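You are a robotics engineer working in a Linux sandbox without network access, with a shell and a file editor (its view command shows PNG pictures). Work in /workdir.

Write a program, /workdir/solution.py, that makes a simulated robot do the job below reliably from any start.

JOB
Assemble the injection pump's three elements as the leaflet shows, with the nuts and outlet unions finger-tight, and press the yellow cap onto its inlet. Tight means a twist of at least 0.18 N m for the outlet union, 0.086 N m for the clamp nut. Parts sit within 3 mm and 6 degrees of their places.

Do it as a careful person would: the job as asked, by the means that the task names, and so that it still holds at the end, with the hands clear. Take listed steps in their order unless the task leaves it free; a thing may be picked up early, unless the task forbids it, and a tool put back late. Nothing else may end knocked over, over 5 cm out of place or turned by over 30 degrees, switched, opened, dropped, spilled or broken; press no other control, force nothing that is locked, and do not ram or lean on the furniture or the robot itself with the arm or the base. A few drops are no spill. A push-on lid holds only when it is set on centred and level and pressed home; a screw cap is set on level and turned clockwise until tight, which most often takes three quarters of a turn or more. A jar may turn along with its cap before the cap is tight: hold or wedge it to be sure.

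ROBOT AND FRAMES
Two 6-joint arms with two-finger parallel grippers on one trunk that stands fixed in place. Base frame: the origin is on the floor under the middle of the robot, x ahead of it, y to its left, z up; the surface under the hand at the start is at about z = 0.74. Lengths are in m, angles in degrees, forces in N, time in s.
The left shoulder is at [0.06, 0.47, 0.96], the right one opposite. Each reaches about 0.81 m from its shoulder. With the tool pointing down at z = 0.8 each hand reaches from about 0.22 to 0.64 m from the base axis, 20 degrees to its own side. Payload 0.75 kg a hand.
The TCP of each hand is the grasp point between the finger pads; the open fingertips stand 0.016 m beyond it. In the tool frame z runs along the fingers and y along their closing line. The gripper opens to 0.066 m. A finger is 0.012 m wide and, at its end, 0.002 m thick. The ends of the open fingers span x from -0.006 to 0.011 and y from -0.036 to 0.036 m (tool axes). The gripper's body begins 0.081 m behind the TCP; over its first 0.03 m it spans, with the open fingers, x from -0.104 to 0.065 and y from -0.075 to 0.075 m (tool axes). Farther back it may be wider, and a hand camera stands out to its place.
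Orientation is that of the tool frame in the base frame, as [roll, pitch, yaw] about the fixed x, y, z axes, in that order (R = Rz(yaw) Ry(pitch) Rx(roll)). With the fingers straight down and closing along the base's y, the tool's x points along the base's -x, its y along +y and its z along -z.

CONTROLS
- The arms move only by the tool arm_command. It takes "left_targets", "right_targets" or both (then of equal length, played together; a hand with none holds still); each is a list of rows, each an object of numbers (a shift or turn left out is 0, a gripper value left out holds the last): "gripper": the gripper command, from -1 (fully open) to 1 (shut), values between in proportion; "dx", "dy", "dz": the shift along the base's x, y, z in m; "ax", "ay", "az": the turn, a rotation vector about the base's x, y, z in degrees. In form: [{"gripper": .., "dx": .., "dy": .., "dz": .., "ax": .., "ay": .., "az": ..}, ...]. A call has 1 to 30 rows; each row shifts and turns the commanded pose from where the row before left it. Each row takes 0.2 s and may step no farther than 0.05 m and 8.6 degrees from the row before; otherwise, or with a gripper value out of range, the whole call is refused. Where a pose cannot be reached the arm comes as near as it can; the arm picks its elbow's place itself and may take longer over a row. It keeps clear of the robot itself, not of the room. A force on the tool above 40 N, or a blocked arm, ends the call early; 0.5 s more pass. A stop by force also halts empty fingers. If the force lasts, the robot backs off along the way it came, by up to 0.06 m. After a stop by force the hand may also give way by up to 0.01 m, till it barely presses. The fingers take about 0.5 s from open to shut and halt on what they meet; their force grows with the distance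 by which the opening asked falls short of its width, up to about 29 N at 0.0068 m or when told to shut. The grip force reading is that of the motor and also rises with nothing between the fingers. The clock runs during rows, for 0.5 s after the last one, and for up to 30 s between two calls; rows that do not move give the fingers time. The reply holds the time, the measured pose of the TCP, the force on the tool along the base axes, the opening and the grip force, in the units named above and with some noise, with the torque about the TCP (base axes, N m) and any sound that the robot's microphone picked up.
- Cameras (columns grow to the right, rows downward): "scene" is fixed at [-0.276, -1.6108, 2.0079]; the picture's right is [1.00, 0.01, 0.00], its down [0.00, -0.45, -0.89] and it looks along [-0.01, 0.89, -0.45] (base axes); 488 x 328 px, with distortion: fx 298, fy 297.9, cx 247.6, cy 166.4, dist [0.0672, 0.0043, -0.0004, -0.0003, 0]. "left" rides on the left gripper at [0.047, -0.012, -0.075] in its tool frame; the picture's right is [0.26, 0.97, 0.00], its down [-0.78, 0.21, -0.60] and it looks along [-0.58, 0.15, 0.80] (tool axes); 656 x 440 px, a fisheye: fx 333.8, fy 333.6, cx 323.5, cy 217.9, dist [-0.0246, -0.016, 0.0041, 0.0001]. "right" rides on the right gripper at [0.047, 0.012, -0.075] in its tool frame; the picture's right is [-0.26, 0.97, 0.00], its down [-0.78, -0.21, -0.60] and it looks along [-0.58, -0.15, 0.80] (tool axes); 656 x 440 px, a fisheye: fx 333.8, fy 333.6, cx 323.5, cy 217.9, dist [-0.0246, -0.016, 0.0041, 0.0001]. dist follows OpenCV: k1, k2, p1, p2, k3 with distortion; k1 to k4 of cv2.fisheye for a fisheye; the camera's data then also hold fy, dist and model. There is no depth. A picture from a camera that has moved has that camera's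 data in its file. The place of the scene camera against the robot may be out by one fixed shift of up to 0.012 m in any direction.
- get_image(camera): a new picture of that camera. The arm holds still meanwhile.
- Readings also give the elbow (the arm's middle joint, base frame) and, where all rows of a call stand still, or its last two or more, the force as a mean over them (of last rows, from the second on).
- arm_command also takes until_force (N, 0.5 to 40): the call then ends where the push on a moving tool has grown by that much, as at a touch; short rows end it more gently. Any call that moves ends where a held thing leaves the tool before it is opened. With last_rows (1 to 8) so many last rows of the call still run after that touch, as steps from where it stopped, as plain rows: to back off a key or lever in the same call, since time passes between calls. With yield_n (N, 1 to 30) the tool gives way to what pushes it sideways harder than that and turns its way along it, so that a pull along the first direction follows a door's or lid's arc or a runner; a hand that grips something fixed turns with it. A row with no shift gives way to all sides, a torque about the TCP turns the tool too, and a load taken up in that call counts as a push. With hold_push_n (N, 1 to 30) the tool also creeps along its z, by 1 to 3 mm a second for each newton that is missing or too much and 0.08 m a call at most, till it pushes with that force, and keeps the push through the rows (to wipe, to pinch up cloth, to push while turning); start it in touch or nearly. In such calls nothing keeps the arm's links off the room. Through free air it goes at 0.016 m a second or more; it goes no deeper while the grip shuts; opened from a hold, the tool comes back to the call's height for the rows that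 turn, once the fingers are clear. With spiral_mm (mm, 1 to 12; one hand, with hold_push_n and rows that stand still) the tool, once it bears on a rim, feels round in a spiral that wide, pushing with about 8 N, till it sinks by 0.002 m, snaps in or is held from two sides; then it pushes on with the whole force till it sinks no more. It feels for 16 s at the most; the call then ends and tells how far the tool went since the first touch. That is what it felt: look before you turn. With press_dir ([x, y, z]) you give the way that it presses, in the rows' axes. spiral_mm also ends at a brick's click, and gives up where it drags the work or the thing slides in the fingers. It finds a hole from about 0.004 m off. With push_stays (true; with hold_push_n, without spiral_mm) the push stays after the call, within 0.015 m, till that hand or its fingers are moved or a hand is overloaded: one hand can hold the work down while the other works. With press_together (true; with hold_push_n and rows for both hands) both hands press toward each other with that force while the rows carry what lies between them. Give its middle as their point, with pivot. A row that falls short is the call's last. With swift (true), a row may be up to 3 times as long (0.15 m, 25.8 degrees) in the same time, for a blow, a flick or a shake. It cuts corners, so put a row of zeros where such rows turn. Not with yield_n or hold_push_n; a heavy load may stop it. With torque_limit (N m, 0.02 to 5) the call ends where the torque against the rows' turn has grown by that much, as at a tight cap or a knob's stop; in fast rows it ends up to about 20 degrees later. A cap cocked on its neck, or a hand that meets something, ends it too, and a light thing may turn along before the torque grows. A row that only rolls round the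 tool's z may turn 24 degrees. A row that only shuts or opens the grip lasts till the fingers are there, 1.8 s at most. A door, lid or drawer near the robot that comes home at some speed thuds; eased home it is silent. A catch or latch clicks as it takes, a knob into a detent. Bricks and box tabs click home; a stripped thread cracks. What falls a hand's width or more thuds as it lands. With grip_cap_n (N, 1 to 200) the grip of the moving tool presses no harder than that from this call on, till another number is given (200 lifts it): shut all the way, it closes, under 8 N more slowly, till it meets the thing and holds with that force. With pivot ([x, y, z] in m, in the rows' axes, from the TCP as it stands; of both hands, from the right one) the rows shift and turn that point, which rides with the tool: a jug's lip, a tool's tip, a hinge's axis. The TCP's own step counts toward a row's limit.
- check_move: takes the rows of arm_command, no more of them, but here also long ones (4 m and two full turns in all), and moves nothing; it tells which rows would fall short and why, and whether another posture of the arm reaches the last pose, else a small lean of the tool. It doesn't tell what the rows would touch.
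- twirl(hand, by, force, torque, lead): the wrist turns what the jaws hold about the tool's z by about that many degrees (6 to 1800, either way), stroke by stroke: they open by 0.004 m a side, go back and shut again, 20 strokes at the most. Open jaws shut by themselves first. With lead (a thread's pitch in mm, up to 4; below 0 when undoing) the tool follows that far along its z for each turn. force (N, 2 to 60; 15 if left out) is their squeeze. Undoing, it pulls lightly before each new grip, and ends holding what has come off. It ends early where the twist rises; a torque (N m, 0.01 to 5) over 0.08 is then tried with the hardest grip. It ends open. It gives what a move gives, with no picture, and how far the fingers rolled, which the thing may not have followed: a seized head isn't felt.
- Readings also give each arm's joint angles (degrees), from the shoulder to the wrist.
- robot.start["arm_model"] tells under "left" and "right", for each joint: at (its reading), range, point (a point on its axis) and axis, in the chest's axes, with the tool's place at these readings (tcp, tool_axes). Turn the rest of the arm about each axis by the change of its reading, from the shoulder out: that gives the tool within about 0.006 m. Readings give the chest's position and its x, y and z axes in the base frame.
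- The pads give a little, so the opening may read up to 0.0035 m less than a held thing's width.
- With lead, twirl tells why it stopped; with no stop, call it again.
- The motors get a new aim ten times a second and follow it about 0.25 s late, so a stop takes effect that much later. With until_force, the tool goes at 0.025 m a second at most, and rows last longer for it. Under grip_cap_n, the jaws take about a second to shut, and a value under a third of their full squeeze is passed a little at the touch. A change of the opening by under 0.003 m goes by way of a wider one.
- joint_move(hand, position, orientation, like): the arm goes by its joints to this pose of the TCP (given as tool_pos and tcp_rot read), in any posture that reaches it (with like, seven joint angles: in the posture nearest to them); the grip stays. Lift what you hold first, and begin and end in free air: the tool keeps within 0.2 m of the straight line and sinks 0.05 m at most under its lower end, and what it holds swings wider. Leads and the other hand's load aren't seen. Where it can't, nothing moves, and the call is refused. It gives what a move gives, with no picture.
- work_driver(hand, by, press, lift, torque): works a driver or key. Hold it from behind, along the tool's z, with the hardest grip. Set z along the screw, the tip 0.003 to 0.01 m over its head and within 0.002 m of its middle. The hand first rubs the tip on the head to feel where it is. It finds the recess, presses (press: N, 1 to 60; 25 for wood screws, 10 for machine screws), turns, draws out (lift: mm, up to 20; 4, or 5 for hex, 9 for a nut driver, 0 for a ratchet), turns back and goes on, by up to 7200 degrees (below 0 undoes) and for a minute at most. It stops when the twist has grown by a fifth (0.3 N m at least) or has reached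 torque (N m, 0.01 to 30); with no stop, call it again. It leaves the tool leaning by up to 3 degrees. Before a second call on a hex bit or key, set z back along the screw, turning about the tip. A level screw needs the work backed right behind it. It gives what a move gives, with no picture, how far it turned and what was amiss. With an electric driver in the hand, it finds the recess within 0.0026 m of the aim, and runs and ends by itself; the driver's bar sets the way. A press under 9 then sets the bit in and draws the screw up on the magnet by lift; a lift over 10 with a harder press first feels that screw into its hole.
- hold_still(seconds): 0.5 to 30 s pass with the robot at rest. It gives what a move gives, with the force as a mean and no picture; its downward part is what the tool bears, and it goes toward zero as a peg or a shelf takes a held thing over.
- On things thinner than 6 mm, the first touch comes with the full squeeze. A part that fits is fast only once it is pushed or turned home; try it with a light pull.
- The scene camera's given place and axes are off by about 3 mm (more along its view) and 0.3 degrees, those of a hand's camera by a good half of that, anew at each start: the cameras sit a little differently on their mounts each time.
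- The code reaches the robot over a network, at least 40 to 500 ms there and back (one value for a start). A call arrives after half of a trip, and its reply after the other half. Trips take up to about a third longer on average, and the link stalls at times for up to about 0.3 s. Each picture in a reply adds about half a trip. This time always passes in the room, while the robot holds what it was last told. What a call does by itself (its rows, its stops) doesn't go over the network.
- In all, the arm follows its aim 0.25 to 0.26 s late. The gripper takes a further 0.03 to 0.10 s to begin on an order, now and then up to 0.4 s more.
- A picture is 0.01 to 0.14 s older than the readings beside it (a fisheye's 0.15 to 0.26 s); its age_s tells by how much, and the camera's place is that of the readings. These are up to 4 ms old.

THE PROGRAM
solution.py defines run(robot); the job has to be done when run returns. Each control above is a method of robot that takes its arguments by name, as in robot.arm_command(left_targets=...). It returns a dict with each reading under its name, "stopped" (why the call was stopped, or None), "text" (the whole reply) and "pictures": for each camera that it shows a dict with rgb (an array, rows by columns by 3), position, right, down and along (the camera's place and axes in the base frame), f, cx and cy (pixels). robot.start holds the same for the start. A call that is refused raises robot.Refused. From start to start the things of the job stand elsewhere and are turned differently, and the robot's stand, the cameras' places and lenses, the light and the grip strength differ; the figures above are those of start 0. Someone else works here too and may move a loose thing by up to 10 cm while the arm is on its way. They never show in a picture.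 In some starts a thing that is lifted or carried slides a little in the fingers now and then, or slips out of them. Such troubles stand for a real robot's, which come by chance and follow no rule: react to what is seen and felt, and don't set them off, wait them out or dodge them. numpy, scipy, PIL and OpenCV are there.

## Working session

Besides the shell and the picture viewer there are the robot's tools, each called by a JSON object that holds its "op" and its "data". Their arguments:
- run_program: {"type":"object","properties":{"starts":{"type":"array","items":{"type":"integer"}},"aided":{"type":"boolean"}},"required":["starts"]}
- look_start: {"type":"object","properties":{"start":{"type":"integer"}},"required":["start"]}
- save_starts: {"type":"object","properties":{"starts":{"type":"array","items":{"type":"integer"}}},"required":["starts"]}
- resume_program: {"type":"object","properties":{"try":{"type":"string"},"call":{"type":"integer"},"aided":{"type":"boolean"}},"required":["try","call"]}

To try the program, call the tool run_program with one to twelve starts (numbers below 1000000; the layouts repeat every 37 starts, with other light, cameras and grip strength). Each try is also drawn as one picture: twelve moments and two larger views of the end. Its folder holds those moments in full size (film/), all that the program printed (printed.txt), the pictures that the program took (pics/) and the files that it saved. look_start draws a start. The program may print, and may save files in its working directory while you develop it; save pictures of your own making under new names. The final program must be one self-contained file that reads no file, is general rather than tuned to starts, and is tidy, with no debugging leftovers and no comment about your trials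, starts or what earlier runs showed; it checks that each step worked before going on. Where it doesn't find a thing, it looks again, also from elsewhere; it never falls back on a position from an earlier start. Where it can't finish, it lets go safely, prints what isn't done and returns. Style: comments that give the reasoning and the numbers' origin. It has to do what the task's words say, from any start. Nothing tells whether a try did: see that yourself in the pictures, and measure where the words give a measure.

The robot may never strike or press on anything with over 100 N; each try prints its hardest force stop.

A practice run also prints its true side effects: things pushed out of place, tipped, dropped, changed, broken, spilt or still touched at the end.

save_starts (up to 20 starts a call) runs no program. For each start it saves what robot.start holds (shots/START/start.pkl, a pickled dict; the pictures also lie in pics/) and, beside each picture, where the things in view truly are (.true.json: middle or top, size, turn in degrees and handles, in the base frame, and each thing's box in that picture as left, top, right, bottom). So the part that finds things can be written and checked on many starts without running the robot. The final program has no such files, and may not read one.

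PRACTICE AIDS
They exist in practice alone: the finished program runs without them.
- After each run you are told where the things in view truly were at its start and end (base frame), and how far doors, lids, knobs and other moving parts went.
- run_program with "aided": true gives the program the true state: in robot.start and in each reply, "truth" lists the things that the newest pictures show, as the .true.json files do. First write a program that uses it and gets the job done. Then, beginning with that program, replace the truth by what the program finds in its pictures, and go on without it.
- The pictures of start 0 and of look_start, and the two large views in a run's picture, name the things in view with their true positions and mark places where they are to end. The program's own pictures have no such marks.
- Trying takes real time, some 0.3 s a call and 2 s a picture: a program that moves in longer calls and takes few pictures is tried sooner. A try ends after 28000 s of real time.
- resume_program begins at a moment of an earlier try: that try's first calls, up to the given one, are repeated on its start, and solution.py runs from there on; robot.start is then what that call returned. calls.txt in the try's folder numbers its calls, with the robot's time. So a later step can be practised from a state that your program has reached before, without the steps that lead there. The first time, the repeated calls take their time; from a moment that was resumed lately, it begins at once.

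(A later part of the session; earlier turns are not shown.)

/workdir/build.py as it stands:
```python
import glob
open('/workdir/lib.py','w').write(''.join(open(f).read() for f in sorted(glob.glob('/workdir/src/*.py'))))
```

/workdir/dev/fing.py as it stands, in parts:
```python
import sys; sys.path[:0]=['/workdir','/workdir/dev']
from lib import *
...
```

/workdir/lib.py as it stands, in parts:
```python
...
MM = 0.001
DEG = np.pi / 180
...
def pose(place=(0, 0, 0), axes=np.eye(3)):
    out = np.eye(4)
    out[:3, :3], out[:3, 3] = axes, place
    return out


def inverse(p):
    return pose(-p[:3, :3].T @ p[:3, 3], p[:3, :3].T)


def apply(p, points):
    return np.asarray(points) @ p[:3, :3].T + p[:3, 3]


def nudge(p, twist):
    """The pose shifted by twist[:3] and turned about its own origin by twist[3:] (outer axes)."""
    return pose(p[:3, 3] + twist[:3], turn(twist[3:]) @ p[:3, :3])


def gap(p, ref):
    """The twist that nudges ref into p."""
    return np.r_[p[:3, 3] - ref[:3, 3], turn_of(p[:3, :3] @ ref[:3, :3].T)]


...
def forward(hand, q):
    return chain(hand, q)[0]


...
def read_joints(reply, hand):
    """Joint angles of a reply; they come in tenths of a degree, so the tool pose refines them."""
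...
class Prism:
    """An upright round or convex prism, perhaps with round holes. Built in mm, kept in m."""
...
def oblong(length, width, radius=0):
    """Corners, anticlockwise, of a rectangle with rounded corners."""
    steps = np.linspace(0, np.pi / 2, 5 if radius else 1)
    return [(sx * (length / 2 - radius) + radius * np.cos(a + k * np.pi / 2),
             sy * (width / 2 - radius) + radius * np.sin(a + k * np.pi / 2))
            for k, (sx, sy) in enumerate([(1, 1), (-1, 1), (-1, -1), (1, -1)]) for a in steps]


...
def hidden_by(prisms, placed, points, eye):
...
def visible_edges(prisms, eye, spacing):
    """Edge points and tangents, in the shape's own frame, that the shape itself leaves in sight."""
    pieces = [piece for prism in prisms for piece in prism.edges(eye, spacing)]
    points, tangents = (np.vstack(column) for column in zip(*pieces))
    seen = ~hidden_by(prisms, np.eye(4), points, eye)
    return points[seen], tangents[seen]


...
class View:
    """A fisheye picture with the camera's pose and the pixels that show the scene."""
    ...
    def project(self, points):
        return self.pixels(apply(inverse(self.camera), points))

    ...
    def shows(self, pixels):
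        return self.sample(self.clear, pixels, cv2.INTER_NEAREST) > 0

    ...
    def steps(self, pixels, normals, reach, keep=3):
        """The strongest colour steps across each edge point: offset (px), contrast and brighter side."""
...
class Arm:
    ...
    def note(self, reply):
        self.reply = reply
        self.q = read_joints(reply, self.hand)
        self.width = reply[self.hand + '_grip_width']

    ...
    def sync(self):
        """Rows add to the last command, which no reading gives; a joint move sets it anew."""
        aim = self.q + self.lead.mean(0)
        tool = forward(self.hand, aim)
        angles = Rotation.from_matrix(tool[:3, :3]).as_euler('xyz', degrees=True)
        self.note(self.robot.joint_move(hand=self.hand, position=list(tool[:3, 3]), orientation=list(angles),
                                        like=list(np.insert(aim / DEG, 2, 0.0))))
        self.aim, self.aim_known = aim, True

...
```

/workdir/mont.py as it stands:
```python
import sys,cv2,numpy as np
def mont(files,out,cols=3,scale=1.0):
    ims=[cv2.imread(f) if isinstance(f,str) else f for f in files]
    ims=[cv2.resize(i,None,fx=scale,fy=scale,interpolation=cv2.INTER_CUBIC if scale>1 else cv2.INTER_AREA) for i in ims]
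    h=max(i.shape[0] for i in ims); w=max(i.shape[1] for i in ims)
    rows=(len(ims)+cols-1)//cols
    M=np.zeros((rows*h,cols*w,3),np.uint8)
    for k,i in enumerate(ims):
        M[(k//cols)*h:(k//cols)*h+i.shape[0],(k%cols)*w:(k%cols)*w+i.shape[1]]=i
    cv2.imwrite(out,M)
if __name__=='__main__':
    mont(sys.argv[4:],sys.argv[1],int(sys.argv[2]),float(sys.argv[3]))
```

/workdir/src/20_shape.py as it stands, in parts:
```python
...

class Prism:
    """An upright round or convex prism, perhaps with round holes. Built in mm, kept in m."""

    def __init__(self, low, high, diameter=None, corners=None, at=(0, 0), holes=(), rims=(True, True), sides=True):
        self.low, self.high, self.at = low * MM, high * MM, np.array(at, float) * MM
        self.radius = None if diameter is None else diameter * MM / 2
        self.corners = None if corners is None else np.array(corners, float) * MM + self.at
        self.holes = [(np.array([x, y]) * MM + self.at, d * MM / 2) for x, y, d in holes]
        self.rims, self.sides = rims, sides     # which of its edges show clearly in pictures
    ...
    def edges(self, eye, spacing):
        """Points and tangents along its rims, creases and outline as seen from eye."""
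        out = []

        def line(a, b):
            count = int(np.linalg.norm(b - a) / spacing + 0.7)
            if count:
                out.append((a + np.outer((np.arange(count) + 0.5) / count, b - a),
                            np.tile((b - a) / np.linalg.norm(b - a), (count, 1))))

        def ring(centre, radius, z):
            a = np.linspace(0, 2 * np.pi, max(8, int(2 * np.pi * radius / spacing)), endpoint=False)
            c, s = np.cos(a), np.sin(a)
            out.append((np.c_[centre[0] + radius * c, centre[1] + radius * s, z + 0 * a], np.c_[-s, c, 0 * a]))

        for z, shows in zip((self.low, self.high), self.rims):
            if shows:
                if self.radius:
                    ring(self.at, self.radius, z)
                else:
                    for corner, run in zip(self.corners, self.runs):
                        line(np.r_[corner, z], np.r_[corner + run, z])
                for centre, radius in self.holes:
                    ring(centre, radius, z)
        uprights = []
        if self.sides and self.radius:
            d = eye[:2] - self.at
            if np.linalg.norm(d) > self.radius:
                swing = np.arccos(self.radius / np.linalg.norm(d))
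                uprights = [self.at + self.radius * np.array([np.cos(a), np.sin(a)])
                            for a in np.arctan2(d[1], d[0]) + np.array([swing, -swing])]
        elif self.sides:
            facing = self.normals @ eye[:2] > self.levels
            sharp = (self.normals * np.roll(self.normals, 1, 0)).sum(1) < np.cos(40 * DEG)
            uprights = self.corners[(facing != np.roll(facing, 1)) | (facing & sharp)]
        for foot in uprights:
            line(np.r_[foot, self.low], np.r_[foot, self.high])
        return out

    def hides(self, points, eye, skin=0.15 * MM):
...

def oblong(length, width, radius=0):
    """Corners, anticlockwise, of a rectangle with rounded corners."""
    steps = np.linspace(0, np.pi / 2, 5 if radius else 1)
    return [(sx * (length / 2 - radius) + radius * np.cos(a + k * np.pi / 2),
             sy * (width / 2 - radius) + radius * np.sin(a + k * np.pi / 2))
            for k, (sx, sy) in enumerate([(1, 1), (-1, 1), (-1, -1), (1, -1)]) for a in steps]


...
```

View /workdir/pics/m1.png

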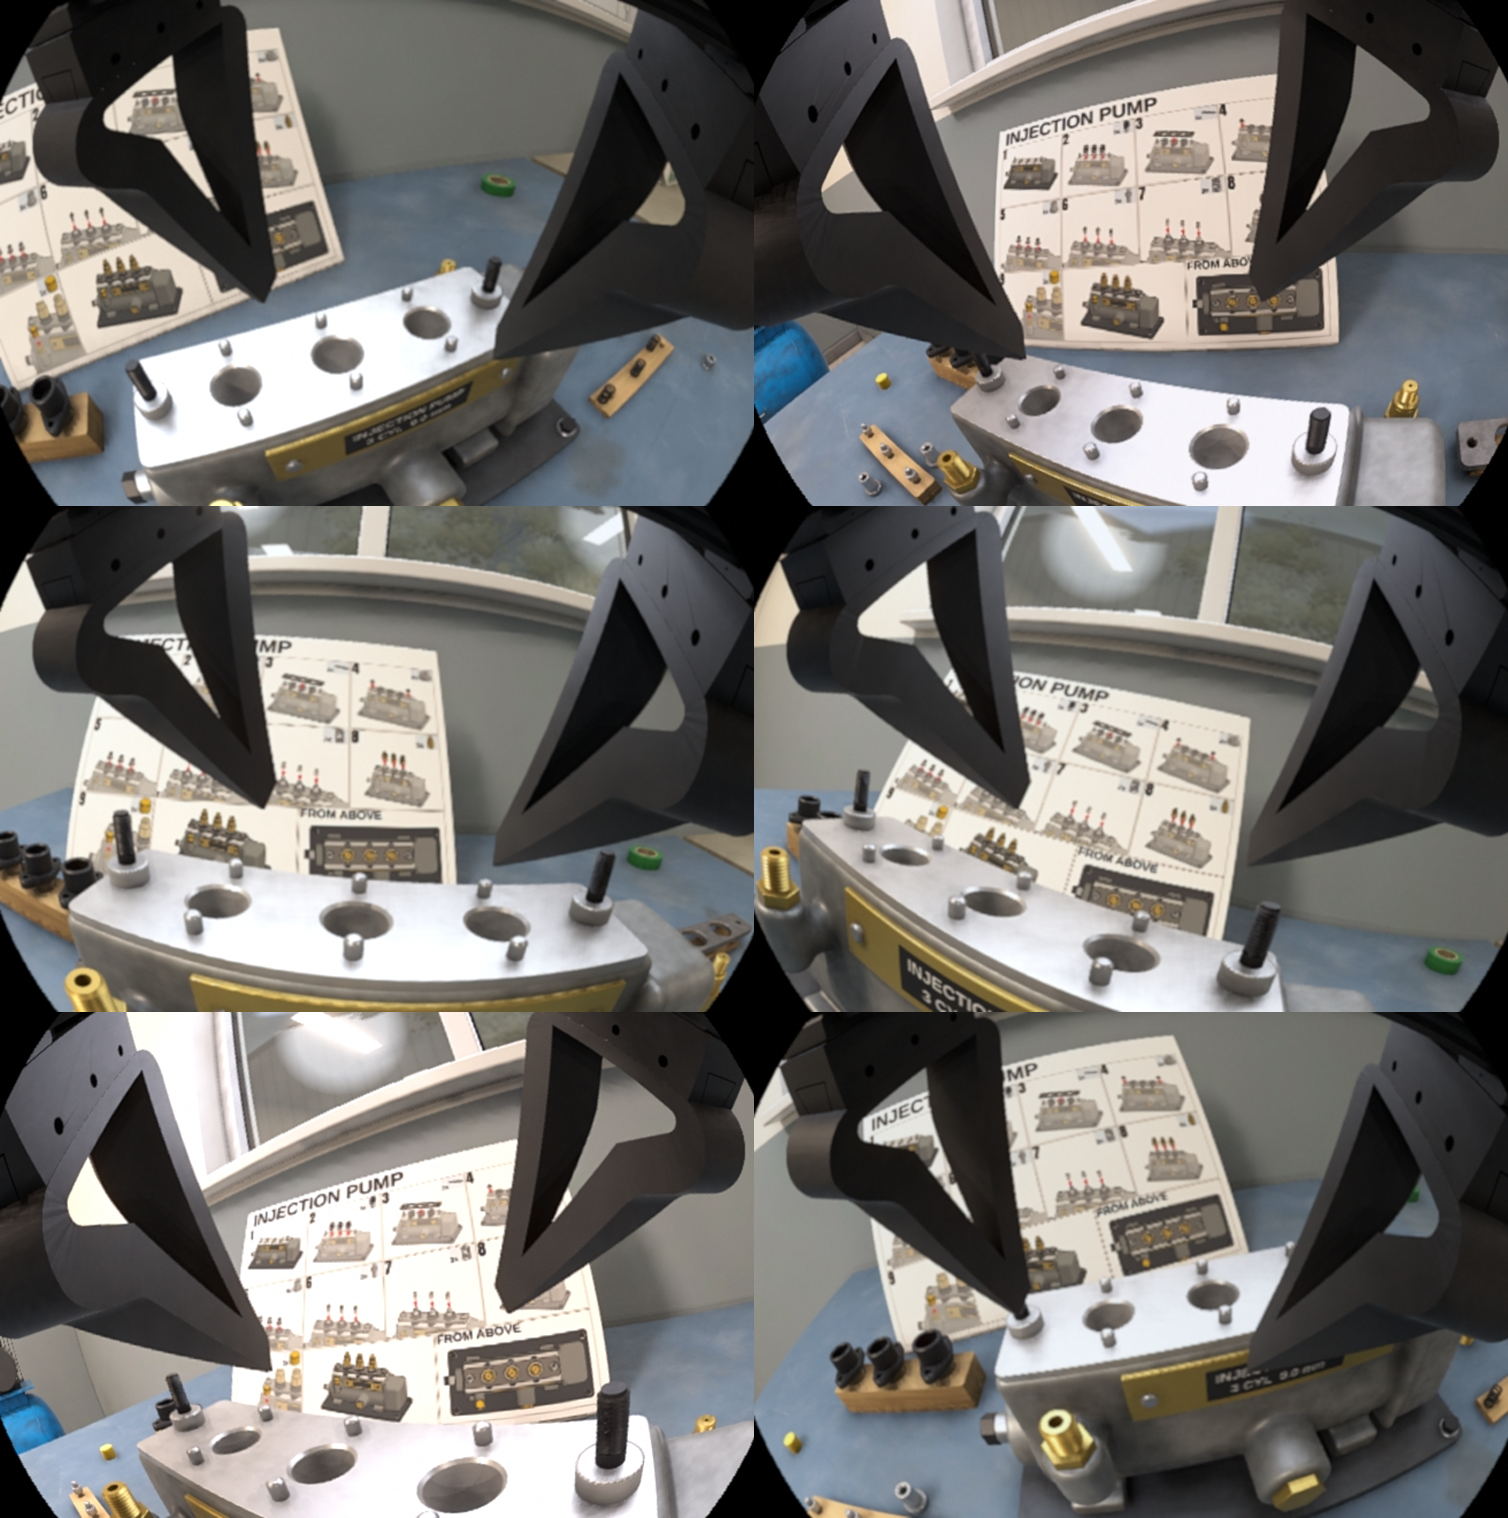

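```bash
cd /workdir; cat > src/24_fit.py <<'E'
    def cover(self, points, margin):
        """Blank out the convex body spanned by these points (camera frame), and margin px round it."""
        mix = np.linspace(0, 1, 9)[:, None, None, None]
        chords = (mix * points[:, None] + (1 - mix) * points[None]).reshape(9, -1, 3)
        chords[..., 2] = np.maximum(chords[..., 2], 1 * MM)
        hull = cv2.convexHull(np.round(self.pixels(chords.reshape(-1, 3))).astype(np.int32))
        cv2.fillConvexPoly(self.clear, hull, 0)
        cv2.polylines(self.clear, [hull], True, 0, 2 * margin + 1)


def edge_rows(view, prisms, placed, others=()):
    """Edge points that the view should show: world points, pixels and picture normals."""
    eye = view.camera[:3, 3]
    spacing = 3.0 * np.linalg.norm(eye - placed[:3, 3]) / view.focal[0]
    points, tangents = visible_edges(prisms, apply(inverse(placed), eye), spacing)
    points, tangents = apply(placed, points), tangents @ placed[:3, :3].T
    pixels, normals = view.normals(points, tangents)
    seen = view.shows(pixels)
    for their_prisms, their_pose in others:
        seen[seen] = ~hidden_by(their_prisms, their_pose, points[seen], eye)
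    return points[seen], pixels[seen], normals[seen]


def pixel_rates(view, points, normals, origin):
    """How far each edge point moves across its edge (px) per twist of the body about origin."""
    pixels = view.project(points)
    slope = np.stack([((view.project(points + d) - pixels) * normals).sum(1) for d in np.eye(3) * 1e-5], 1) / 1e-5
    return np.hstack([slope, np.cross(points - origin, slope)])


def firmness(contrast):
    """Trust in a colour step, 0 to 1: grain makes steps of up to about 3 grey levels per pixel."""
    return contrast ** 2 / (contrast ** 2 + 6.0 ** 2)


class Fit:
    """A body's pose refined until its edges lie on colour steps in one or more views."""

    def __init__(self, views, prisms, start, prior, others=(), reaches=(5, 3, 2, 2), centre=None):
        """prior is the information (inverse covariance) of the twist away from centre (or start)."""
        self.pose, self.match, self.count, self.information = start, 0.0, 0, np.zeros((6, 6))
        centre = start if centre is None else centre
        bleed = 0.0     # bright sides bleed over dark ones by a part of a pixel
        for reach in reaches:
            found = []
            for view in views:
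                points, pixels, normals = edge_rows(view, prisms, self.pose, others)
                if len(points):
                    found.append([pixel_rates(view, points, normals, self.pose[:3, 3]),
                                  *view.steps(pixels, normals, reach)])
            if not found:
                return
            rates, offsets, contrast, side = (np.vstack(column) for column in zip(*found))
            trust, away, step = firmness(contrast), gap(self.pose, centre), np.zeros(6)
            for spread in np.geomspace(0.6 * reach, max(0.55, 0.2 * reach), 6):
                misses = offsets + bleed * side - (rates @ step)[:, None]
                weights = trust / (1 + (misses / spread) ** 2) ** 2
                best = np.arange(len(rates)), weights.argmax(1)
                rows = np.c_[rates, -side[best]]
                # Errors along one edge go together, so a point counts for less than its own scatter.
                normal = rows.T @ (rows * weights[best][:, None]) / 1.0 ** 2
                pull = rows.T @ (weights[best] * offsets[best]) / 1.0 ** 2
                normal[6, 6] += 1 / 0.3 ** 2
                whole = normal.copy()
                whole[:6, :6] += prior
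                pull[:6] -= prior @ away
                *step, bleed = np.linalg.solve(whole, pull)
                step = np.array(step)
            self.pose = nudge(self.pose, step)
        self.information = normal[:6, :6] - np.outer(normal[:6, 6], normal[6, :6]) / normal[6, 6]
        self.count = len(rates)
        self.match = float((trust * np.exp(-0.5 * (misses / 0.8) ** 2)).max(1).mean())
        self.bleed = bleed


def firm(shift, tilt, spin=None):
    """Information of a pose known to these standard errors; shift may be one per axis."""
    return np.diag(1 / np.r_[np.ones(3) * shift, tilt, tilt, tilt if spin is None else spin] ** 2)

E
cat > src/26_models.py <<'E'

# ---------------------------------------------------------------- the gripper, the pump and its parts

def finger_hulls(width):
    """Convex pieces of both fingers in the tool frame, as the hand cameras show them."""
    blade = [(x, y, 14.7) for x in (-1.2, 8.7) for y in (0.3, 1.6)]
    blade += [(18.5, 5.5, -33), (18.5, 24.5, -33), (-22, 6.5, -42), (-22, 27, -42)]
    blade += [(x, y, -58) for x in (-27, 18) for y in (8.2, 27)]
    knuckle = [(16.5 + 10 * np.cos(a), y, -48 + 10 * np.sin(a)) for a in np.arange(12) * np.pi / 6 for y in (7, 28)]
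    root = list(itertools.product((-22, 20), (8.5, 29), (-56, -82)))
    return [(np.array(piece) * MM + [0, width / 2, 0]) * [1, side, 1]
            for piece in (blade, knuckle, root) for side in (-1, 1)]


# The pump's frame lies in the middle of its top face, with y along the row of elements.
ELEMENTS = (-50, 0, 50)
STUDS = (-90, 90)
PUMP_HEIGHT = 124 * MM
PUMP_TOP = [Prism(-20, 0, corners=oblong(64, 204, 6), holes=[(0, y, 25) for y in ELEMENTS],
                  rims=(False, True), sides=False)]
PUMP_TOP += [Prism(0, 8, 18, at=(0, y)) for y in STUDS]
PUMP_TOP += [Prism(8, 30, 8, at=(0, y)) for y in STUDS]
PUMP_TOP += [Prism(0, 7, 6, at=(x, y), rims=(False, False)) for x in (-22, 22) for y in ELEMENTS]

E
python3 build.py
cat > dev/dbg.py <<'E'
import sys; sys.path[:0]=['/workdir','/workdir/dev']
from lib import *
from mont import mont
import pickle,glob
np.set_printoptions(precision=2,suppress=True,linewidth=170)
U6=np.repeat([1000,1/DEG],3)
def given(p):
    R=np.array([p['right'],p['down'],p['along']]).T; U,_,V=np.linalg.svd(R); return pose(p['position'],U@V)
def mkview(h,p,st,cam,shift=np.zeros(3),margin=4):
    v=View(p,cam); M=inverse(forward(h,read_joints(st,h)))@given(p); M[:3,3]+=shift
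    for hull in finger_hulls(st[h+'_grip_width']): v.cover(apply(inverse(M),hull),margin)
    return v
def overlay(v,bodies,k=2,crop=None,rot=True,gain=1,others=(),mask=True,pad=25):
    im=v.rgb[:,:,::-1].copy(); im=(255*(im/255)**(1/gain)).astype(np.uint8)
    pts=[edge_rows(v,pr,T,others)[1] for pr,T in bodies]
    if crop=='auto':
        a=np.vstack(pts) if sum(map(len,pts)) else np.array([[300,200.]]); lo=np.maximum(a.min(0)-pad,0).astype(int); hi=np.minimum(a.max(0)+pad,[656,440]).astype(int); crop=(*lo,*hi)
    x0,y0,x1,y1=crop or (0,0,656,440)
    o=cv2.resize(im[y0:y1,x0:x1],None,fx=k,fy=k,interpolation=cv2.INTER_CUBIC)
    if mask:
        m=cv2.resize(v.clear[y0:y1,x0:x1],o.shape[1::-1],interpolation=cv2.INTER_NEAREST); o[cv2.morphologyEx(m,cv2.MORPH_GRADIENT,np.ones((2,2)))>0]=(255,255,0)
    for c,p in zip([(0,0,255),(0,255,0),(255,0,255),(0,255,255)]*9,pts):
        for u in p: cv2.circle(o,tuple(np.round(((u-[x0,y0]+0.5)*k-0.5)*16).astype(int)),12,c,-1,cv2.LINE_AA,4)
    return cv2.rotate(o,cv2.ROTATE_180) if rot else o
def show(ims,cols=2): mont(ims,'/workdir/pics/m1.png',cols)
E
cat > dev/t6.py <<'E'
from dbg import *
P,M,*_=pickle.load(open('dev/sfm0.pkl','rb')); T,X=pickle.load(open('dev/pose0.pkl','rb'))
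sh={'left':np.array([3.1,-.5,-2.9])*MM,'right':np.array([3,2.4,-.7])*MM}
P0=pose([0.565,0.03,0.864]); ims=[]
for i in (1,2,3,4,5,6,7,8,9,10,11,13,14,30,31,32,33,34,35,36,37,43,44,46,47,61,62,63,64,65,66,67,68,69,74):
    h,p,st,_=P[i]; v=mkview(h,p,st,pose(*T[i]),sh[h],1)
    f=Fit([v],PUMP_TOP,P0,firm(0.01,0.05)); print(i,gap(f.pose,P0)*U6,f.count,'%.2f %.2f'%(f.match,f.bleed),np.sqrt(np.diag(np.linalg.inv(f.information+np.eye(6))))*U6)
    if i in (33,68): ims.append(overlay(v,[(PUMP_TOP,f.pose)],2.3,(0,0,656,300 if i==33 else 200)))
show(ims,1)
E
python3 dev/t6.py
```

```text
1 [ 0.4  -0.4  -1.   -0.29  1.75 -0.24] 536 0.73 0.01 [0.11 0.11 0.23 0.14 0.26 0.08]
2 [ 0.42 -0.51 -0.85 -0.16  1.92 -0.22] 520 0.80 0.02 [0.09 0.05 0.16 0.13 0.2  0.08]
3 [ 0.22 -0.45 -0.85 -0.15  1.43 -0.21] 676 0.77 0.13 [0.1  0.07 0.13 0.11 0.15 0.09]
4 [ 0.18 -0.4  -1.02 -0.33  1.19 -0.34] 580 0.78 0.24 [0.13 0.08 0.12 0.11 0.15 0.12]
5 [ 0.4  -0.43 -1.04 -0.39  0.73 -0.34] 259 0.70 0.18 [0.56 0.07 0.49 0.29 0.31 0.31]
6 [ 1.02 -2.26 -2.18 -0.45  0.97 -0.51] 476 0.69 0.35 [0.39 0.67 0.46 0.15 0.27 0.13]
7 [ 0.46 -0.69 -1.38 -0.32  1.19 -0.48] 210 0.87 0.25 [0.78 0.22 0.88 0.44 0.42 0.37]
8 [ 0.95  0.97 -2.51  0.34  0.5   0.18] 403 0.78 0.02 [0.37 0.48 0.61 0.23 0.28 0.18]
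9 [ 0.26 -0.55 -0.86 -0.03  1.26 -0.  ] 640 0.77 -0.01 [0.13 0.08 0.18 0.12 0.18 0.09]
10 [-0.56 -1.19 -0.16 -0.12  1.45  0.03] 446 0.75 0.16 [0.26 0.16 0.26 0.15 0.2  0.14]
11 [ 0.36 -1.4  -1.86 -0.55  0.96 -0.66] 150 0.82 0.26 [1.39 1.24 1.81 0.55 0.62 0.43]
13 [ 0.9  -0.61 -1.66 -0.09  0.75 -0.25] 275 0.77 0.34 [0.6  0.18 0.37 0.23 0.27 0.35]
14 [ 0.29 -0.76 -1.4  -0.62  1.41 -0.59] 265 0.81 0.20 [0.31 0.23 0.55 0.35 0.44 0.23]
30 [ 0.13 -0.52 -0.92 -0.08  0.75 -0.01] 691 0.75 0.02 [0.1  0.06 0.08 0.07 0.1  0.1 ]
31 [-0.29 -0.71 -0.51 -0.22  0.73 -0.13] 545 0.68 0.11 [0.27 0.09 0.21 0.13 0.13 0.17]
32 [ 0.19 -0.56 -0.97 -0.14  0.82 -0.34] 568 0.74 0.01 [0.12 0.05 0.09 0.07 0.1  0.11]
33 [-0.05 -0.41 -0.83 -0.15  0.82 -0.02] 907 0.77 0.14 [0.07 0.05 0.05 0.05 0.07 0.06]
34 [-0.33 -0.48 -0.67 -0.1   0.8   0.08] 858 0.71 0.12 [0.09 0.05 0.05 0.05 0.07 0.08]
35 [ 0.23 -0.67 -1.   -0.01  0.6   0.15] 826 0.67 0.24 [0.12 0.06 0.07 0.05 0.09 0.08]
36 [-0.05 -0.41 -0.83 -0.03  0.71 -0.07] 751 0.68 0.09 [0.16 0.05 0.08 0.06 0.07 0.11]
37 [ 0.33 -0.63 -1.09 -0.03  0.73  0.  ] 365 0.77 0.17 [0.31 0.08 0.24 0.19 0.17 0.25]
43 [ 0.81 -0.5  -1.65  0.13  1.    0.12] 239 0.71 0.34 [1.06 0.22 0.83 0.45 0.41 0.53]
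44 [-2.29 -4.32  1.02 -0.99  0.81 -0.55] 61 0.85 0.17 [7.58 6.47 8.81 1.67 0.98 1.55]
46 [-2.12 -1.51  0.05  0.09  0.89  0.24] 165 0.76 0.32 [1.65 0.72 1.02 0.44 0.4  0.62]
47 [-2.13 -2.72  1.73 -0.31  1.41  0.08] 162 0.74 0.37 [0.96 0.87 1.41 0.52 0.52 0.35]
61 [ 2.33  4.45 -4.19  0.43  0.51  0.51] 338 0.76 0.49 [0.68 1.63 0.8  0.18 0.44 0.16]
62 [ 0.61  1.29 -2.14  0.29  0.52  0.16] 371 0.75 0.20 [0.14 0.43 0.31 0.12 0.29 0.09]
63 [-1.51 -1.14 -1.67  0.2   1.31 -0.25] 576 0.64 0.34 [0.06 0.3  0.21 0.08 0.21 0.05]
64 [ 0.68 -0.03 -1.57  0.14  0.85  0.16] 624 0.70 0.03 [0.2  0.21 0.2  0.09 0.16 0.11]
65 [ 0.57  0.09 -1.47  0.27  0.71  0.13] 558 0.76 -0.04 [0.1  0.23 0.2  0.09 0.19 0.08]
66 [ 0.7   1.62 -2.37  0.12  0.09  0.01] 496 0.78 0.18 [0.14 0.32 0.24 0.1  0.2  0.09]
67 [-2.15  0.69 -2.72  0.38 -0.17 -0.23] 498 0.73 0.19 [0.08 0.3  0.17 0.1  0.25 0.07]
68 [ 0.06 -0.77 -1.08  0.04  1.02  0.02] 833 0.66 0.07 [0.08 0.04 0.07 0.06 0.11 0.07]
69 [ 0.89  0.03 -1.48  0.22  1.15  0.15] 561 0.73 0.14 [0.2  0.3  0.32 0.14 0.26 0.08]
74 [ 0.96 -0.29 -1.83  0.14  1.27  0.18] 402 0.79 0.39 [0.68 0.48 0.72 0.27 0.36 0.25]
```

View /workdir/pics/m1.png

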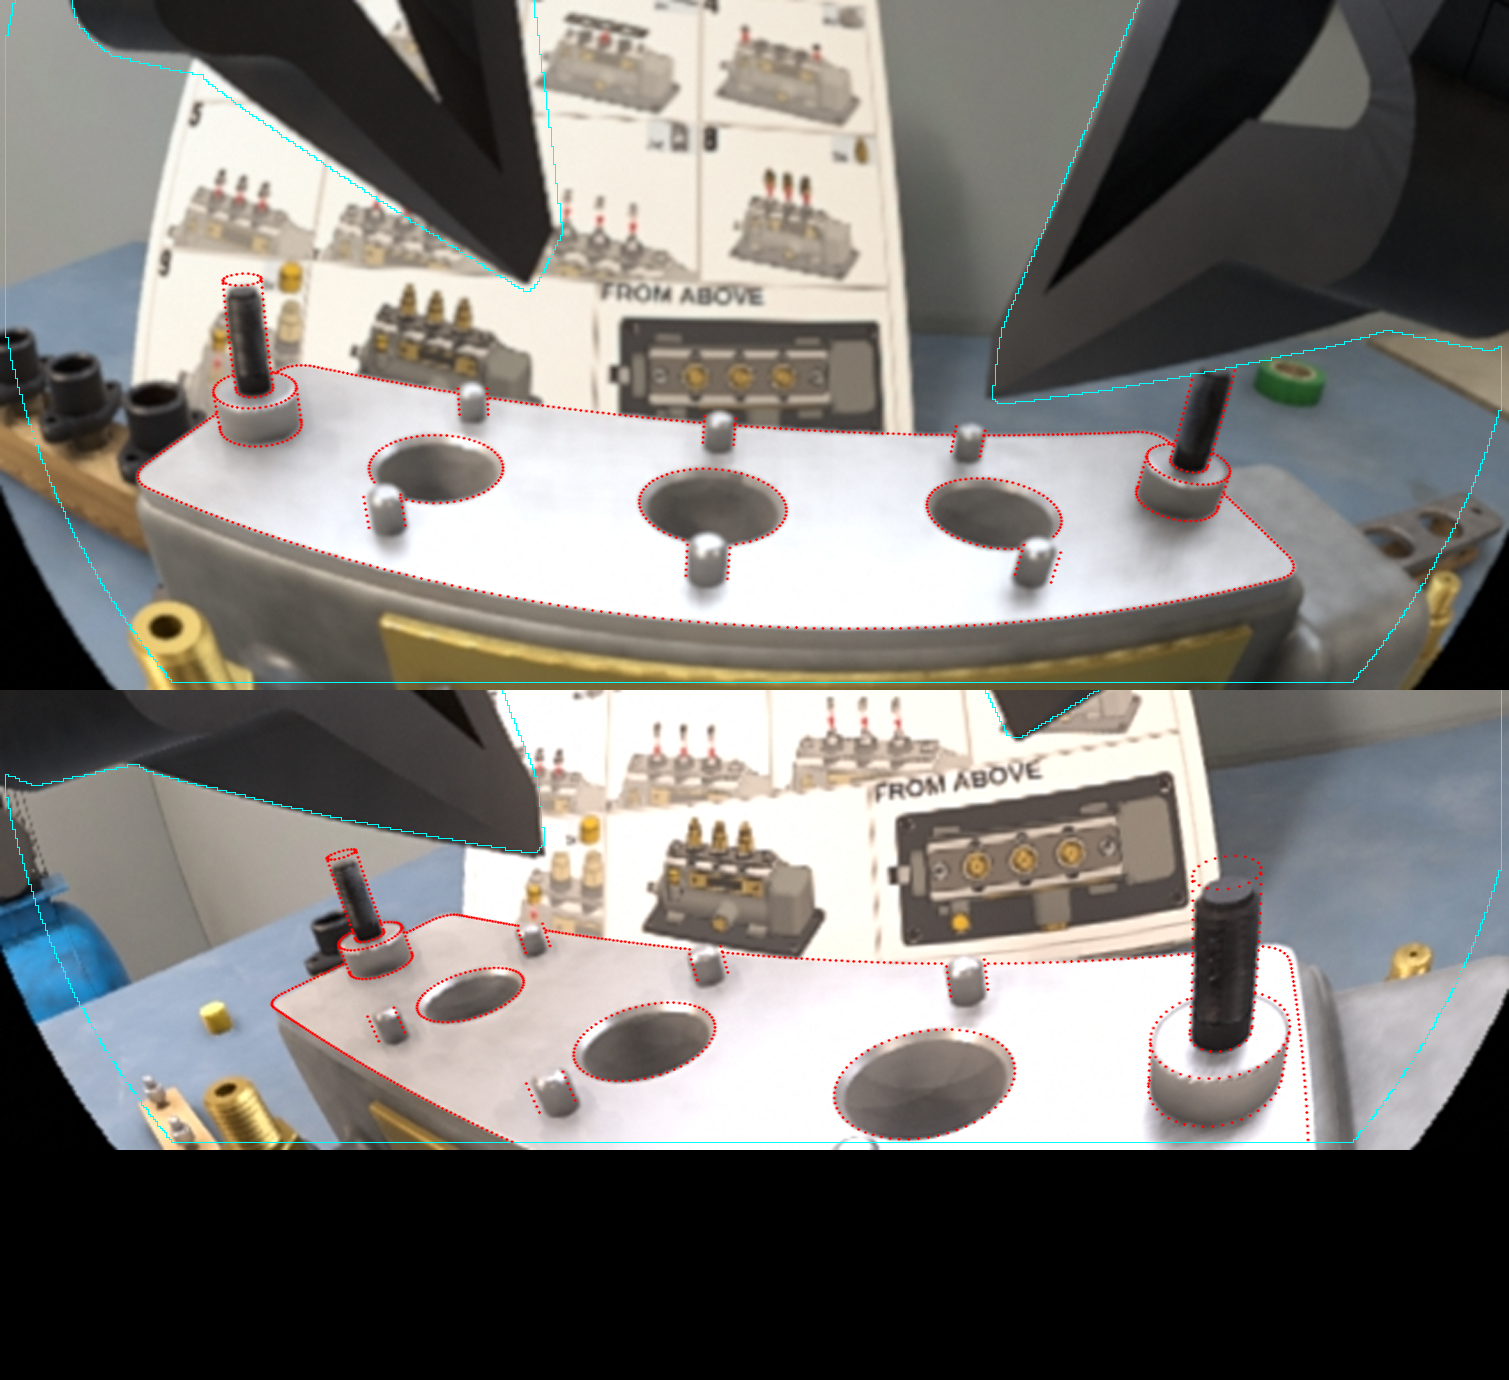

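```bash
cd /workdir; cat >> dev/dbg.py <<'E'
def planeview(v,T,axes,ra,rb,at,ppm=4,gain=1,step=10):
    """resample on plane of body frame T: axes=(i,j) horizontal, vertical axis idx; ra, rb ranges in mm (start,end); at: third coordinate"""
    a=np.linspace(ra[0],ra[1],int(abs(ra[1]-ra[0])*ppm),endpoint=False); b=np.linspace(rb[0],rb[1],int(abs(rb[1]-rb[0])*ppm),endpoint=False)
    X=np.full((len(b),len(a),3),at*MM); X[...,axes[0]]=a[None]*MM; X[...,axes[1]]=b[:,None]*MM
    u=v.project(apply(T,X)).astype(np.float32); o=cv2.remap(v.rgb[:,:,::-1].copy(),u[...,0],u[...,1],cv2.INTER_CUBIC)
    o=(255*(np.clip(o,0,255)/255.)**(1/gain)).astype(np.uint8)
    ta=[t for t in range(-1000,1000,step) if min(ra)<t<max(ra)]; tb=[t for t in range(-1000,1000,step) if min(rb)<t<max(rb)]
    for y in tb:
        cv2.putText(o,str(y),(0,int(abs(y-rb[0])*ppm)+4),0,0.35,(0,0,255))
        for x in ta: cv2.circle(o,(int(abs(x-ra[0])*ppm),int(abs(y-rb[0])*ppm)),1 if step*ppm>25 else 0,(0,0,255) if x and y else (0,255,0),-1)
    for x in ta[::1 if step*ppm>30 else 2]: cv2.putText(o,str(x),(int(abs(x-ra[0])*ppm)-8,10),0,0.35,(0,0,255))
    return o
SH0={0:{'left':np.array([3.1,-.5,-2.9])*MM,'right':np.array([3,2.4,-.7])*MM},1:{'left':np.array([-.6,2.6,-.2])*MM,'right':np.array([-1.9,1.9,2.3])*MM}}
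def sfm(n):
    P,M,*_=pickle.load(open(f'/workdir/dev/sfm{n}.pkl','rb')); T,X=pickle.load(open(f'/workdir/dev/pose{n}.pkl','rb'))
    return P,[mkview(p[0],p[1],p[2],pose(*t),SH0[n][p[0]],3) if p[0] in HANDS and p[2] is not None else None for p,t in zip(P,T)],X
E
cat > dev/t6.py <<'E'
from dbg import *
P,V,X=sfm(0)
P0=pose([0.565,0.03,0.864])
ims=[planeview(V[39],P0,(1,2),(150,-170),(40,-135),-37,2.4,1.3),planeview(V[71],P0,(1,2),(150,-170),(40,-135),-37,2.4,1.3),planeview(V[74],P0,(1,0),(150,-170),(100,-110),-116,2.4,1.3)]
Y=(np.array(X)-P0[:3,3])*1000; o=np.full((500,768,3),255,np.uint8)
for x,y,z in Y:
    if abs(x)<104 and -170<y<150 and z>-135: cv2.circle(o,(int((150-y)*2.4),int((100-x)*2.4)),1,tuple(map(int,cv2.applyColorMap(np.uint8([[np.clip((z+130)*1.6,0,255)]]),cv2.COLORMAP_JET)[0,0])),-1)
show(ims+[o],2)
k=(abs(Y[:,1])<45)&(Y[:,2]<-5)&(Y[:,2]>-40)&(abs(Y[:,0]+37)<8); print(np.percentile(Y[k,0],[10,50,90]),k.sum())
E
python3 dev/t6.py
```

```text
[-36.59 -35.4  -33.98] 92
```

View /workdir/pics/m1.png

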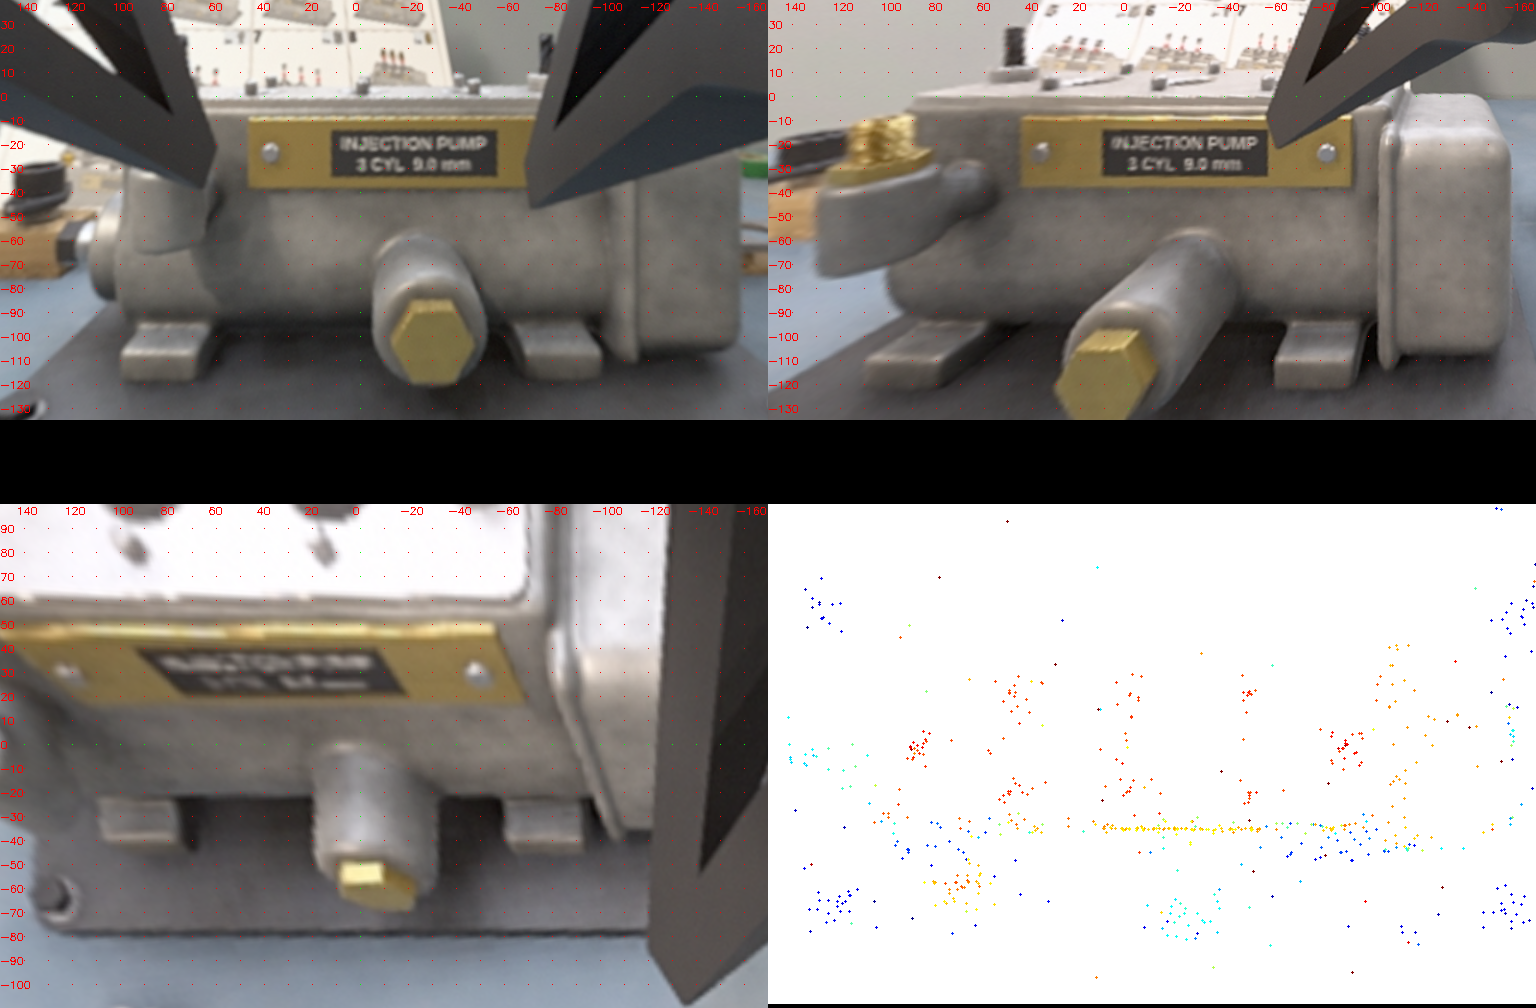

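```bash
cd /workdir; python3 - <<'E'
s=open('src/20_shape.py').read()
s=s.replace('''def oblong(length''','''class Mark:
    """Lines drawn on a shape, given by the corners of a closed figure in mm. It hides nothing."""

    def __init__(self, corners):
        self.corners = np.array(corners, float) * MM

    def edges(self, eye, spacing):
        return [along_line(a, b, spacing) for a, b in zip(self.corners, np.roll(self.corners, -1, 0))]

    def hides(self, points, eye):
        return np.zeros(len(points), bool)


def oblong(length''')
s=s.replace('''        out = []

        def line(a, b):
            count = int(np.linalg.norm(b - a) / spacing + 0.7)
            if count:
                out.append((a + np.outer((np.arange(count) + 0.5) / count, b - a),
                            np.tile((b - a) / np.linalg.norm(b - a), (count, 1))))

        def ring(centre, radius, z):
            a = np.linspace(0, 2 * np.pi, max(8, int(2 * np.pi * radius / spacing)), endpoint=False)
            c, s = np.cos(a), np.sin(a)
            out.append((np.c_[centre[0] + radius * c, centre[1] + radius * s, z + 0 * a], np.c_[-s, c, 0 * a]))

        for z, shows in zip((self.low, self.high), self.rims):
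            if shows:
                if self.radius:
                    ring(self.at, self.radius, z)
                else:
                    for corner, run in zip(self.corners, self.runs):
                        line(np.r_[corner, z], np.r_[corner + run, z])
                for centre, radius in self.holes:
                    ring(centre, radius, z)
''','''        out = []
        for z in itertools.compress((self.low, self.high), self.rims):
            if self.radius:
                out.append(along_ring(self.at, self.radius, z, spacing))
            else:
                out += [along_line(np.r_[c, z], np.r_[c + run, z], spacing) for c, run in zip(self.corners, self.runs)]
            out += [along_ring(centre, radius, z, spacing) for centre, radius in self.holes]
''')
s=s.replace('''        for foot in uprights:
            line(np.r_[foot, self.low], np.r_[foot, self.high])
        return out
''','''        return out + [along_line(np.r_[foot, self.low], np.r_[foot, self.high], spacing) for foot in uprights]
''')
s=s.replace('''class Prism:''','''def along_line(a, b, spacing):
    count = int(np.linalg.norm(b - a) / spacing + 0.7)
    return (a + np.outer(np.arange(count) + 0.5, b - a) / max(count, 1),
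            np.tile((b - a) / np.linalg.norm(b - a), (count, 1)))


def along_ring(centre, radius, z, spacing):
    a = np.linspace(0, 2 * np.pi, max(8, int(2 * np.pi * radius / spacing)), endpoint=False)
    c, s = np.cos(a), np.sin(a)
    return np.c_[centre[0] + radius * c, centre[1] + radius * s, z + 0 * a], np.c_[-s, c, 0 * a]


class Prism:''')
open('src/20_shape.py','w').write(s)
E
python3 build.py
cat > dev/dims.py <<'E'
from dbg import *
from scipy.spatial import cKDTree
def dimfit(model,par,sig,groups,reaches=(5,4,3,2,2,2),pic_sig=(0.3*MM,0.05*DEG),verbose=True):
    """groups: list of dict(views, pose, prior(6x6), others); per-view pose deviations too. returns par"""
    names=list(par); x=np.array([par[k] for k in names],float); x0=x.copy(); n=len(x)
    sg=np.array([sig.get(k,sig.get('*')) if k in sig or '*' in sig else 1.5 for k in names],float)
    for g in groups: g.setdefault('dev',[np.zeros(6) for v in g['views']]); g.setdefault('p0',g['pose']); g.setdefault('bleed',[0.]*len(g['views']))
    for reach in reaches:
        M=model(**dict(zip(names,x))); Ms=[model(**dict(zip(names,x+1e-3*np.eye(n)[k]))) for k in range(n)]
        data=[]
        for gi,g in enumerate(groups):
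            for vi,v in enumerate(g['views']):
                T=nudge(g['pose'],g['dev'][vi]); pts,pix,nor=edge_rows(v,M,T,g.get('others',()))
                if len(pts)<8: continue
                R=pixel_rates(v,pts,nor,T[:3,3]); eye=apply(inverse(T),v.camera[:3,3]); sp=3.0*np.linalg.norm(eye)/v.focal[0]
                D=np.zeros((len(pts),n))
                for k in range(n):
                    a=apply(T,np.vstack([p[0] for pr in Ms[k] for p in pr.edges(eye,sp)])); d,j=cKDTree(a).query(pts)
                    D[:,k]=((a[j]-pts)*R[:,:3]).sum(1)/1e-3*(d<5e-6)
                data.append((gi,vi,R,D,*v.steps(pix,nor,reach)))
        G=len(groups); N=n+6*G+7*len(data); st=np.zeros(N)
        for spread in np.geomspace(0.6*reach,max(0.55,0.2*reach),5):
            H=np.zeros((N,N)); b=np.zeros(N); H[range(n),range(n)]=1/sg**2; b[:n]=(x0-x)/sg**2; ms=[]
            for gi,g in enumerate(groups):
                s=slice(n+6*gi,n+6*gi+6); H[s,s]+=g['prior']; b[s]-=g['prior']@gap(g['pose'],g['p0'])
            for k,(gi,vi,R,D,off,con,side) in enumerate(data):
                g=groups[gi]; o=n+6*G+7*k; idx=np.r_[0:n,n+6*gi:n+6*gi+6,o:o+7]
                mis=off+st[o+6]*side-(np.c_[D,R,R]@st[idx[:-1]])[:,None]; w=firmness(con)/(1+(mis/spread)**2)**2; be=np.arange(len(R)),w.argmax(1)
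                A=np.c_[D,R,R,-side[be]]; H[np.ix_(idx,idx)]+=A.T@(A*w[be][:,None]); b[idx]+=A.T@(w[be]*off[be])
                W=firm(*pic_sig); H[o:o+6,o:o+6]+=W; b[o:o+6]-=W@g['dev'][vi]; H[o+6,o+6]+=1/0.3**2
                ms.append((firmness(con)*np.exp(-0.5*(mis/0.8)**2)).max(1).mean())
            st=np.linalg.solve(H,b)
        x+=st[:n]
        for gi,g in enumerate(groups): g['pose']=nudge(g['pose'],st[n+6*gi:n+6*gi+6])
        for k,(gi,vi,*_) in enumerate(data): groups[gi]['dev'][vi]=groups[gi]['dev'][vi]+st[n+6*G+7*k:n+6*G+7*k+6]
    sd=np.sqrt(np.diag(np.linalg.inv(H)))[:n]
    if verbose: print(' '.join('%s=%.2f(%.2f)'%t for t in zip(names,x,sd)),'| match %.3f bleed %.2f views %d'%(np.mean(ms),np.mean(st[n+6*G+6::7]),len(data)))
    return dict(zip(names,x))
E
cat > dev/t7.py <<'E'
from dims import *
def model(w,l,r,bore,ey,sy,cd,ch,sd,sh,pd,px,nx,ny0,ny1,nz0,nz1,ly0,ly1,lz0,lz1,ix,iy,idd,iz,ib):
    M=[Prism(-20,0,corners=oblong(w,l,r),holes=[(0,y,bore) for y in (-ey,0,ey)],rims=(False,True),sides=False)]
    M+=[Prism(0,ch,cd,at=(0,y)) for y in (-sy,sy)]+[Prism(ch,sh,sd,at=(0,y)) for y in (-sy,sy)]
    M+=[Prism(0,6,pd,at=(x,y),rims=(False,False)) for x in (-px,px) for y in (-ey,0,ey)]
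    M+=[Mark([(nx,ny0,nz0),(nx,ny1,nz0),(nx,ny1,nz1),(nx,ny0,nz1)]),Mark([(nx,ly0,lz0),(nx,ly1,lz0),(nx,ly1,lz1),(nx,ly0,lz1)])]
    M+=[Prism(-14,iz,idd,at=(ix,iy),holes=[(0,0,ib)],rims=(False,True))]
    return M
par=dict(w=63,l=203,r=6,bore=25,ey=50,sy=90,cd=18,ch=8,sd=8,sh=28,pd=6,px=22,nx=-35.5,ny0=46,ny1=-92,nz0=-9,nz1=-38,ly0=11,ly1=-57,lz0=-14,lz1=-33,ix=-57,iy=69,idd=14,iz=-3,ib=6)
G=[]
for n in (0,1):
    P,V,X=sfm(n); T=pose([0.565,0.03,0.863] if n==0 else [0.558,0.025,0.863])
    vs=[v for v in V if v is not None and np.linalg.norm(v.camera[:3,3]-T[:3,3])<0.26 and len(edge_rows(v,PUMP_TOP,T)[0])>200]
    T=Fit(vs,PUMP_TOP,T,firm(0.01,0.05),reaches=(12,8,5,3)).pose
    G.append(dict(views=vs,pose=T,prior=firm(0.01,0.05))); print(len(vs),gap(T,pose())*U6)
par=dimfit(model,par,{'*':2,'ey':0.001},G,reaches=(6,5,4,3,2,2))
for g in G: print(gap(g['pose'],pose())*U6,np.std(g['dev'],0)*U6)
pickle.dump((par,[(g['pose'],g['dev']) for g in G]),open('dev/pumpdim.pkl','wb'))
g=G[0]; M=model(**par)
show([overlay(g['views'][i],[(M,nudge(g['pose'],g['dev'][i]))],2.3,(0,0,656,270)) for i in (3,12)],1)
E
time python3 dev/t7.py
```

```text
30 [565.22  29.47 862.99  -0.08   0.78  -0.03]
22 [557.36  25.64 864.49   0.     0.39  -0.33]
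w=63.13(0.04) l=204.31(0.09) r=5.30(0.14) bore=25.02(0.03) ey=50.00(0.00) sy=90.04(0.02) cd=17.72(0.03) ch=7.67(0.02) sd=7.56(0.03) sh=27.14(0.04) pd=5.84(0.03) px=21.04(0.02) nx=-35.43(0.02) ny0=47.52(0.07) ny1=-91.16(0.09) nz0=-8.40(0.03) nz1=-36.89(0.05) ly0=13.13(0.06) ly1=-57.09(0.08) lz0=-13.29(0.04) lz1=-33.31(0.05) ix=-58.41(0.05) iy=68.83(0.08) idd=11.45(0.07) iz=-2.11(0.06) ib=5.25(0.17) | match 0.746 bleed 0.18 views 52
[564.94  29.35 863.06  -0.12   0.37  -0.11] [0.46 0.21 0.19 0.02 0.01 0.03]
[557.3   25.61 864.49  -0.01  -0.11  -0.36] [0.21 0.08 0.13 0.02 0.01 0.01]
real	1m20.361s
user	1m18.005s
sys	0m4.686s
```

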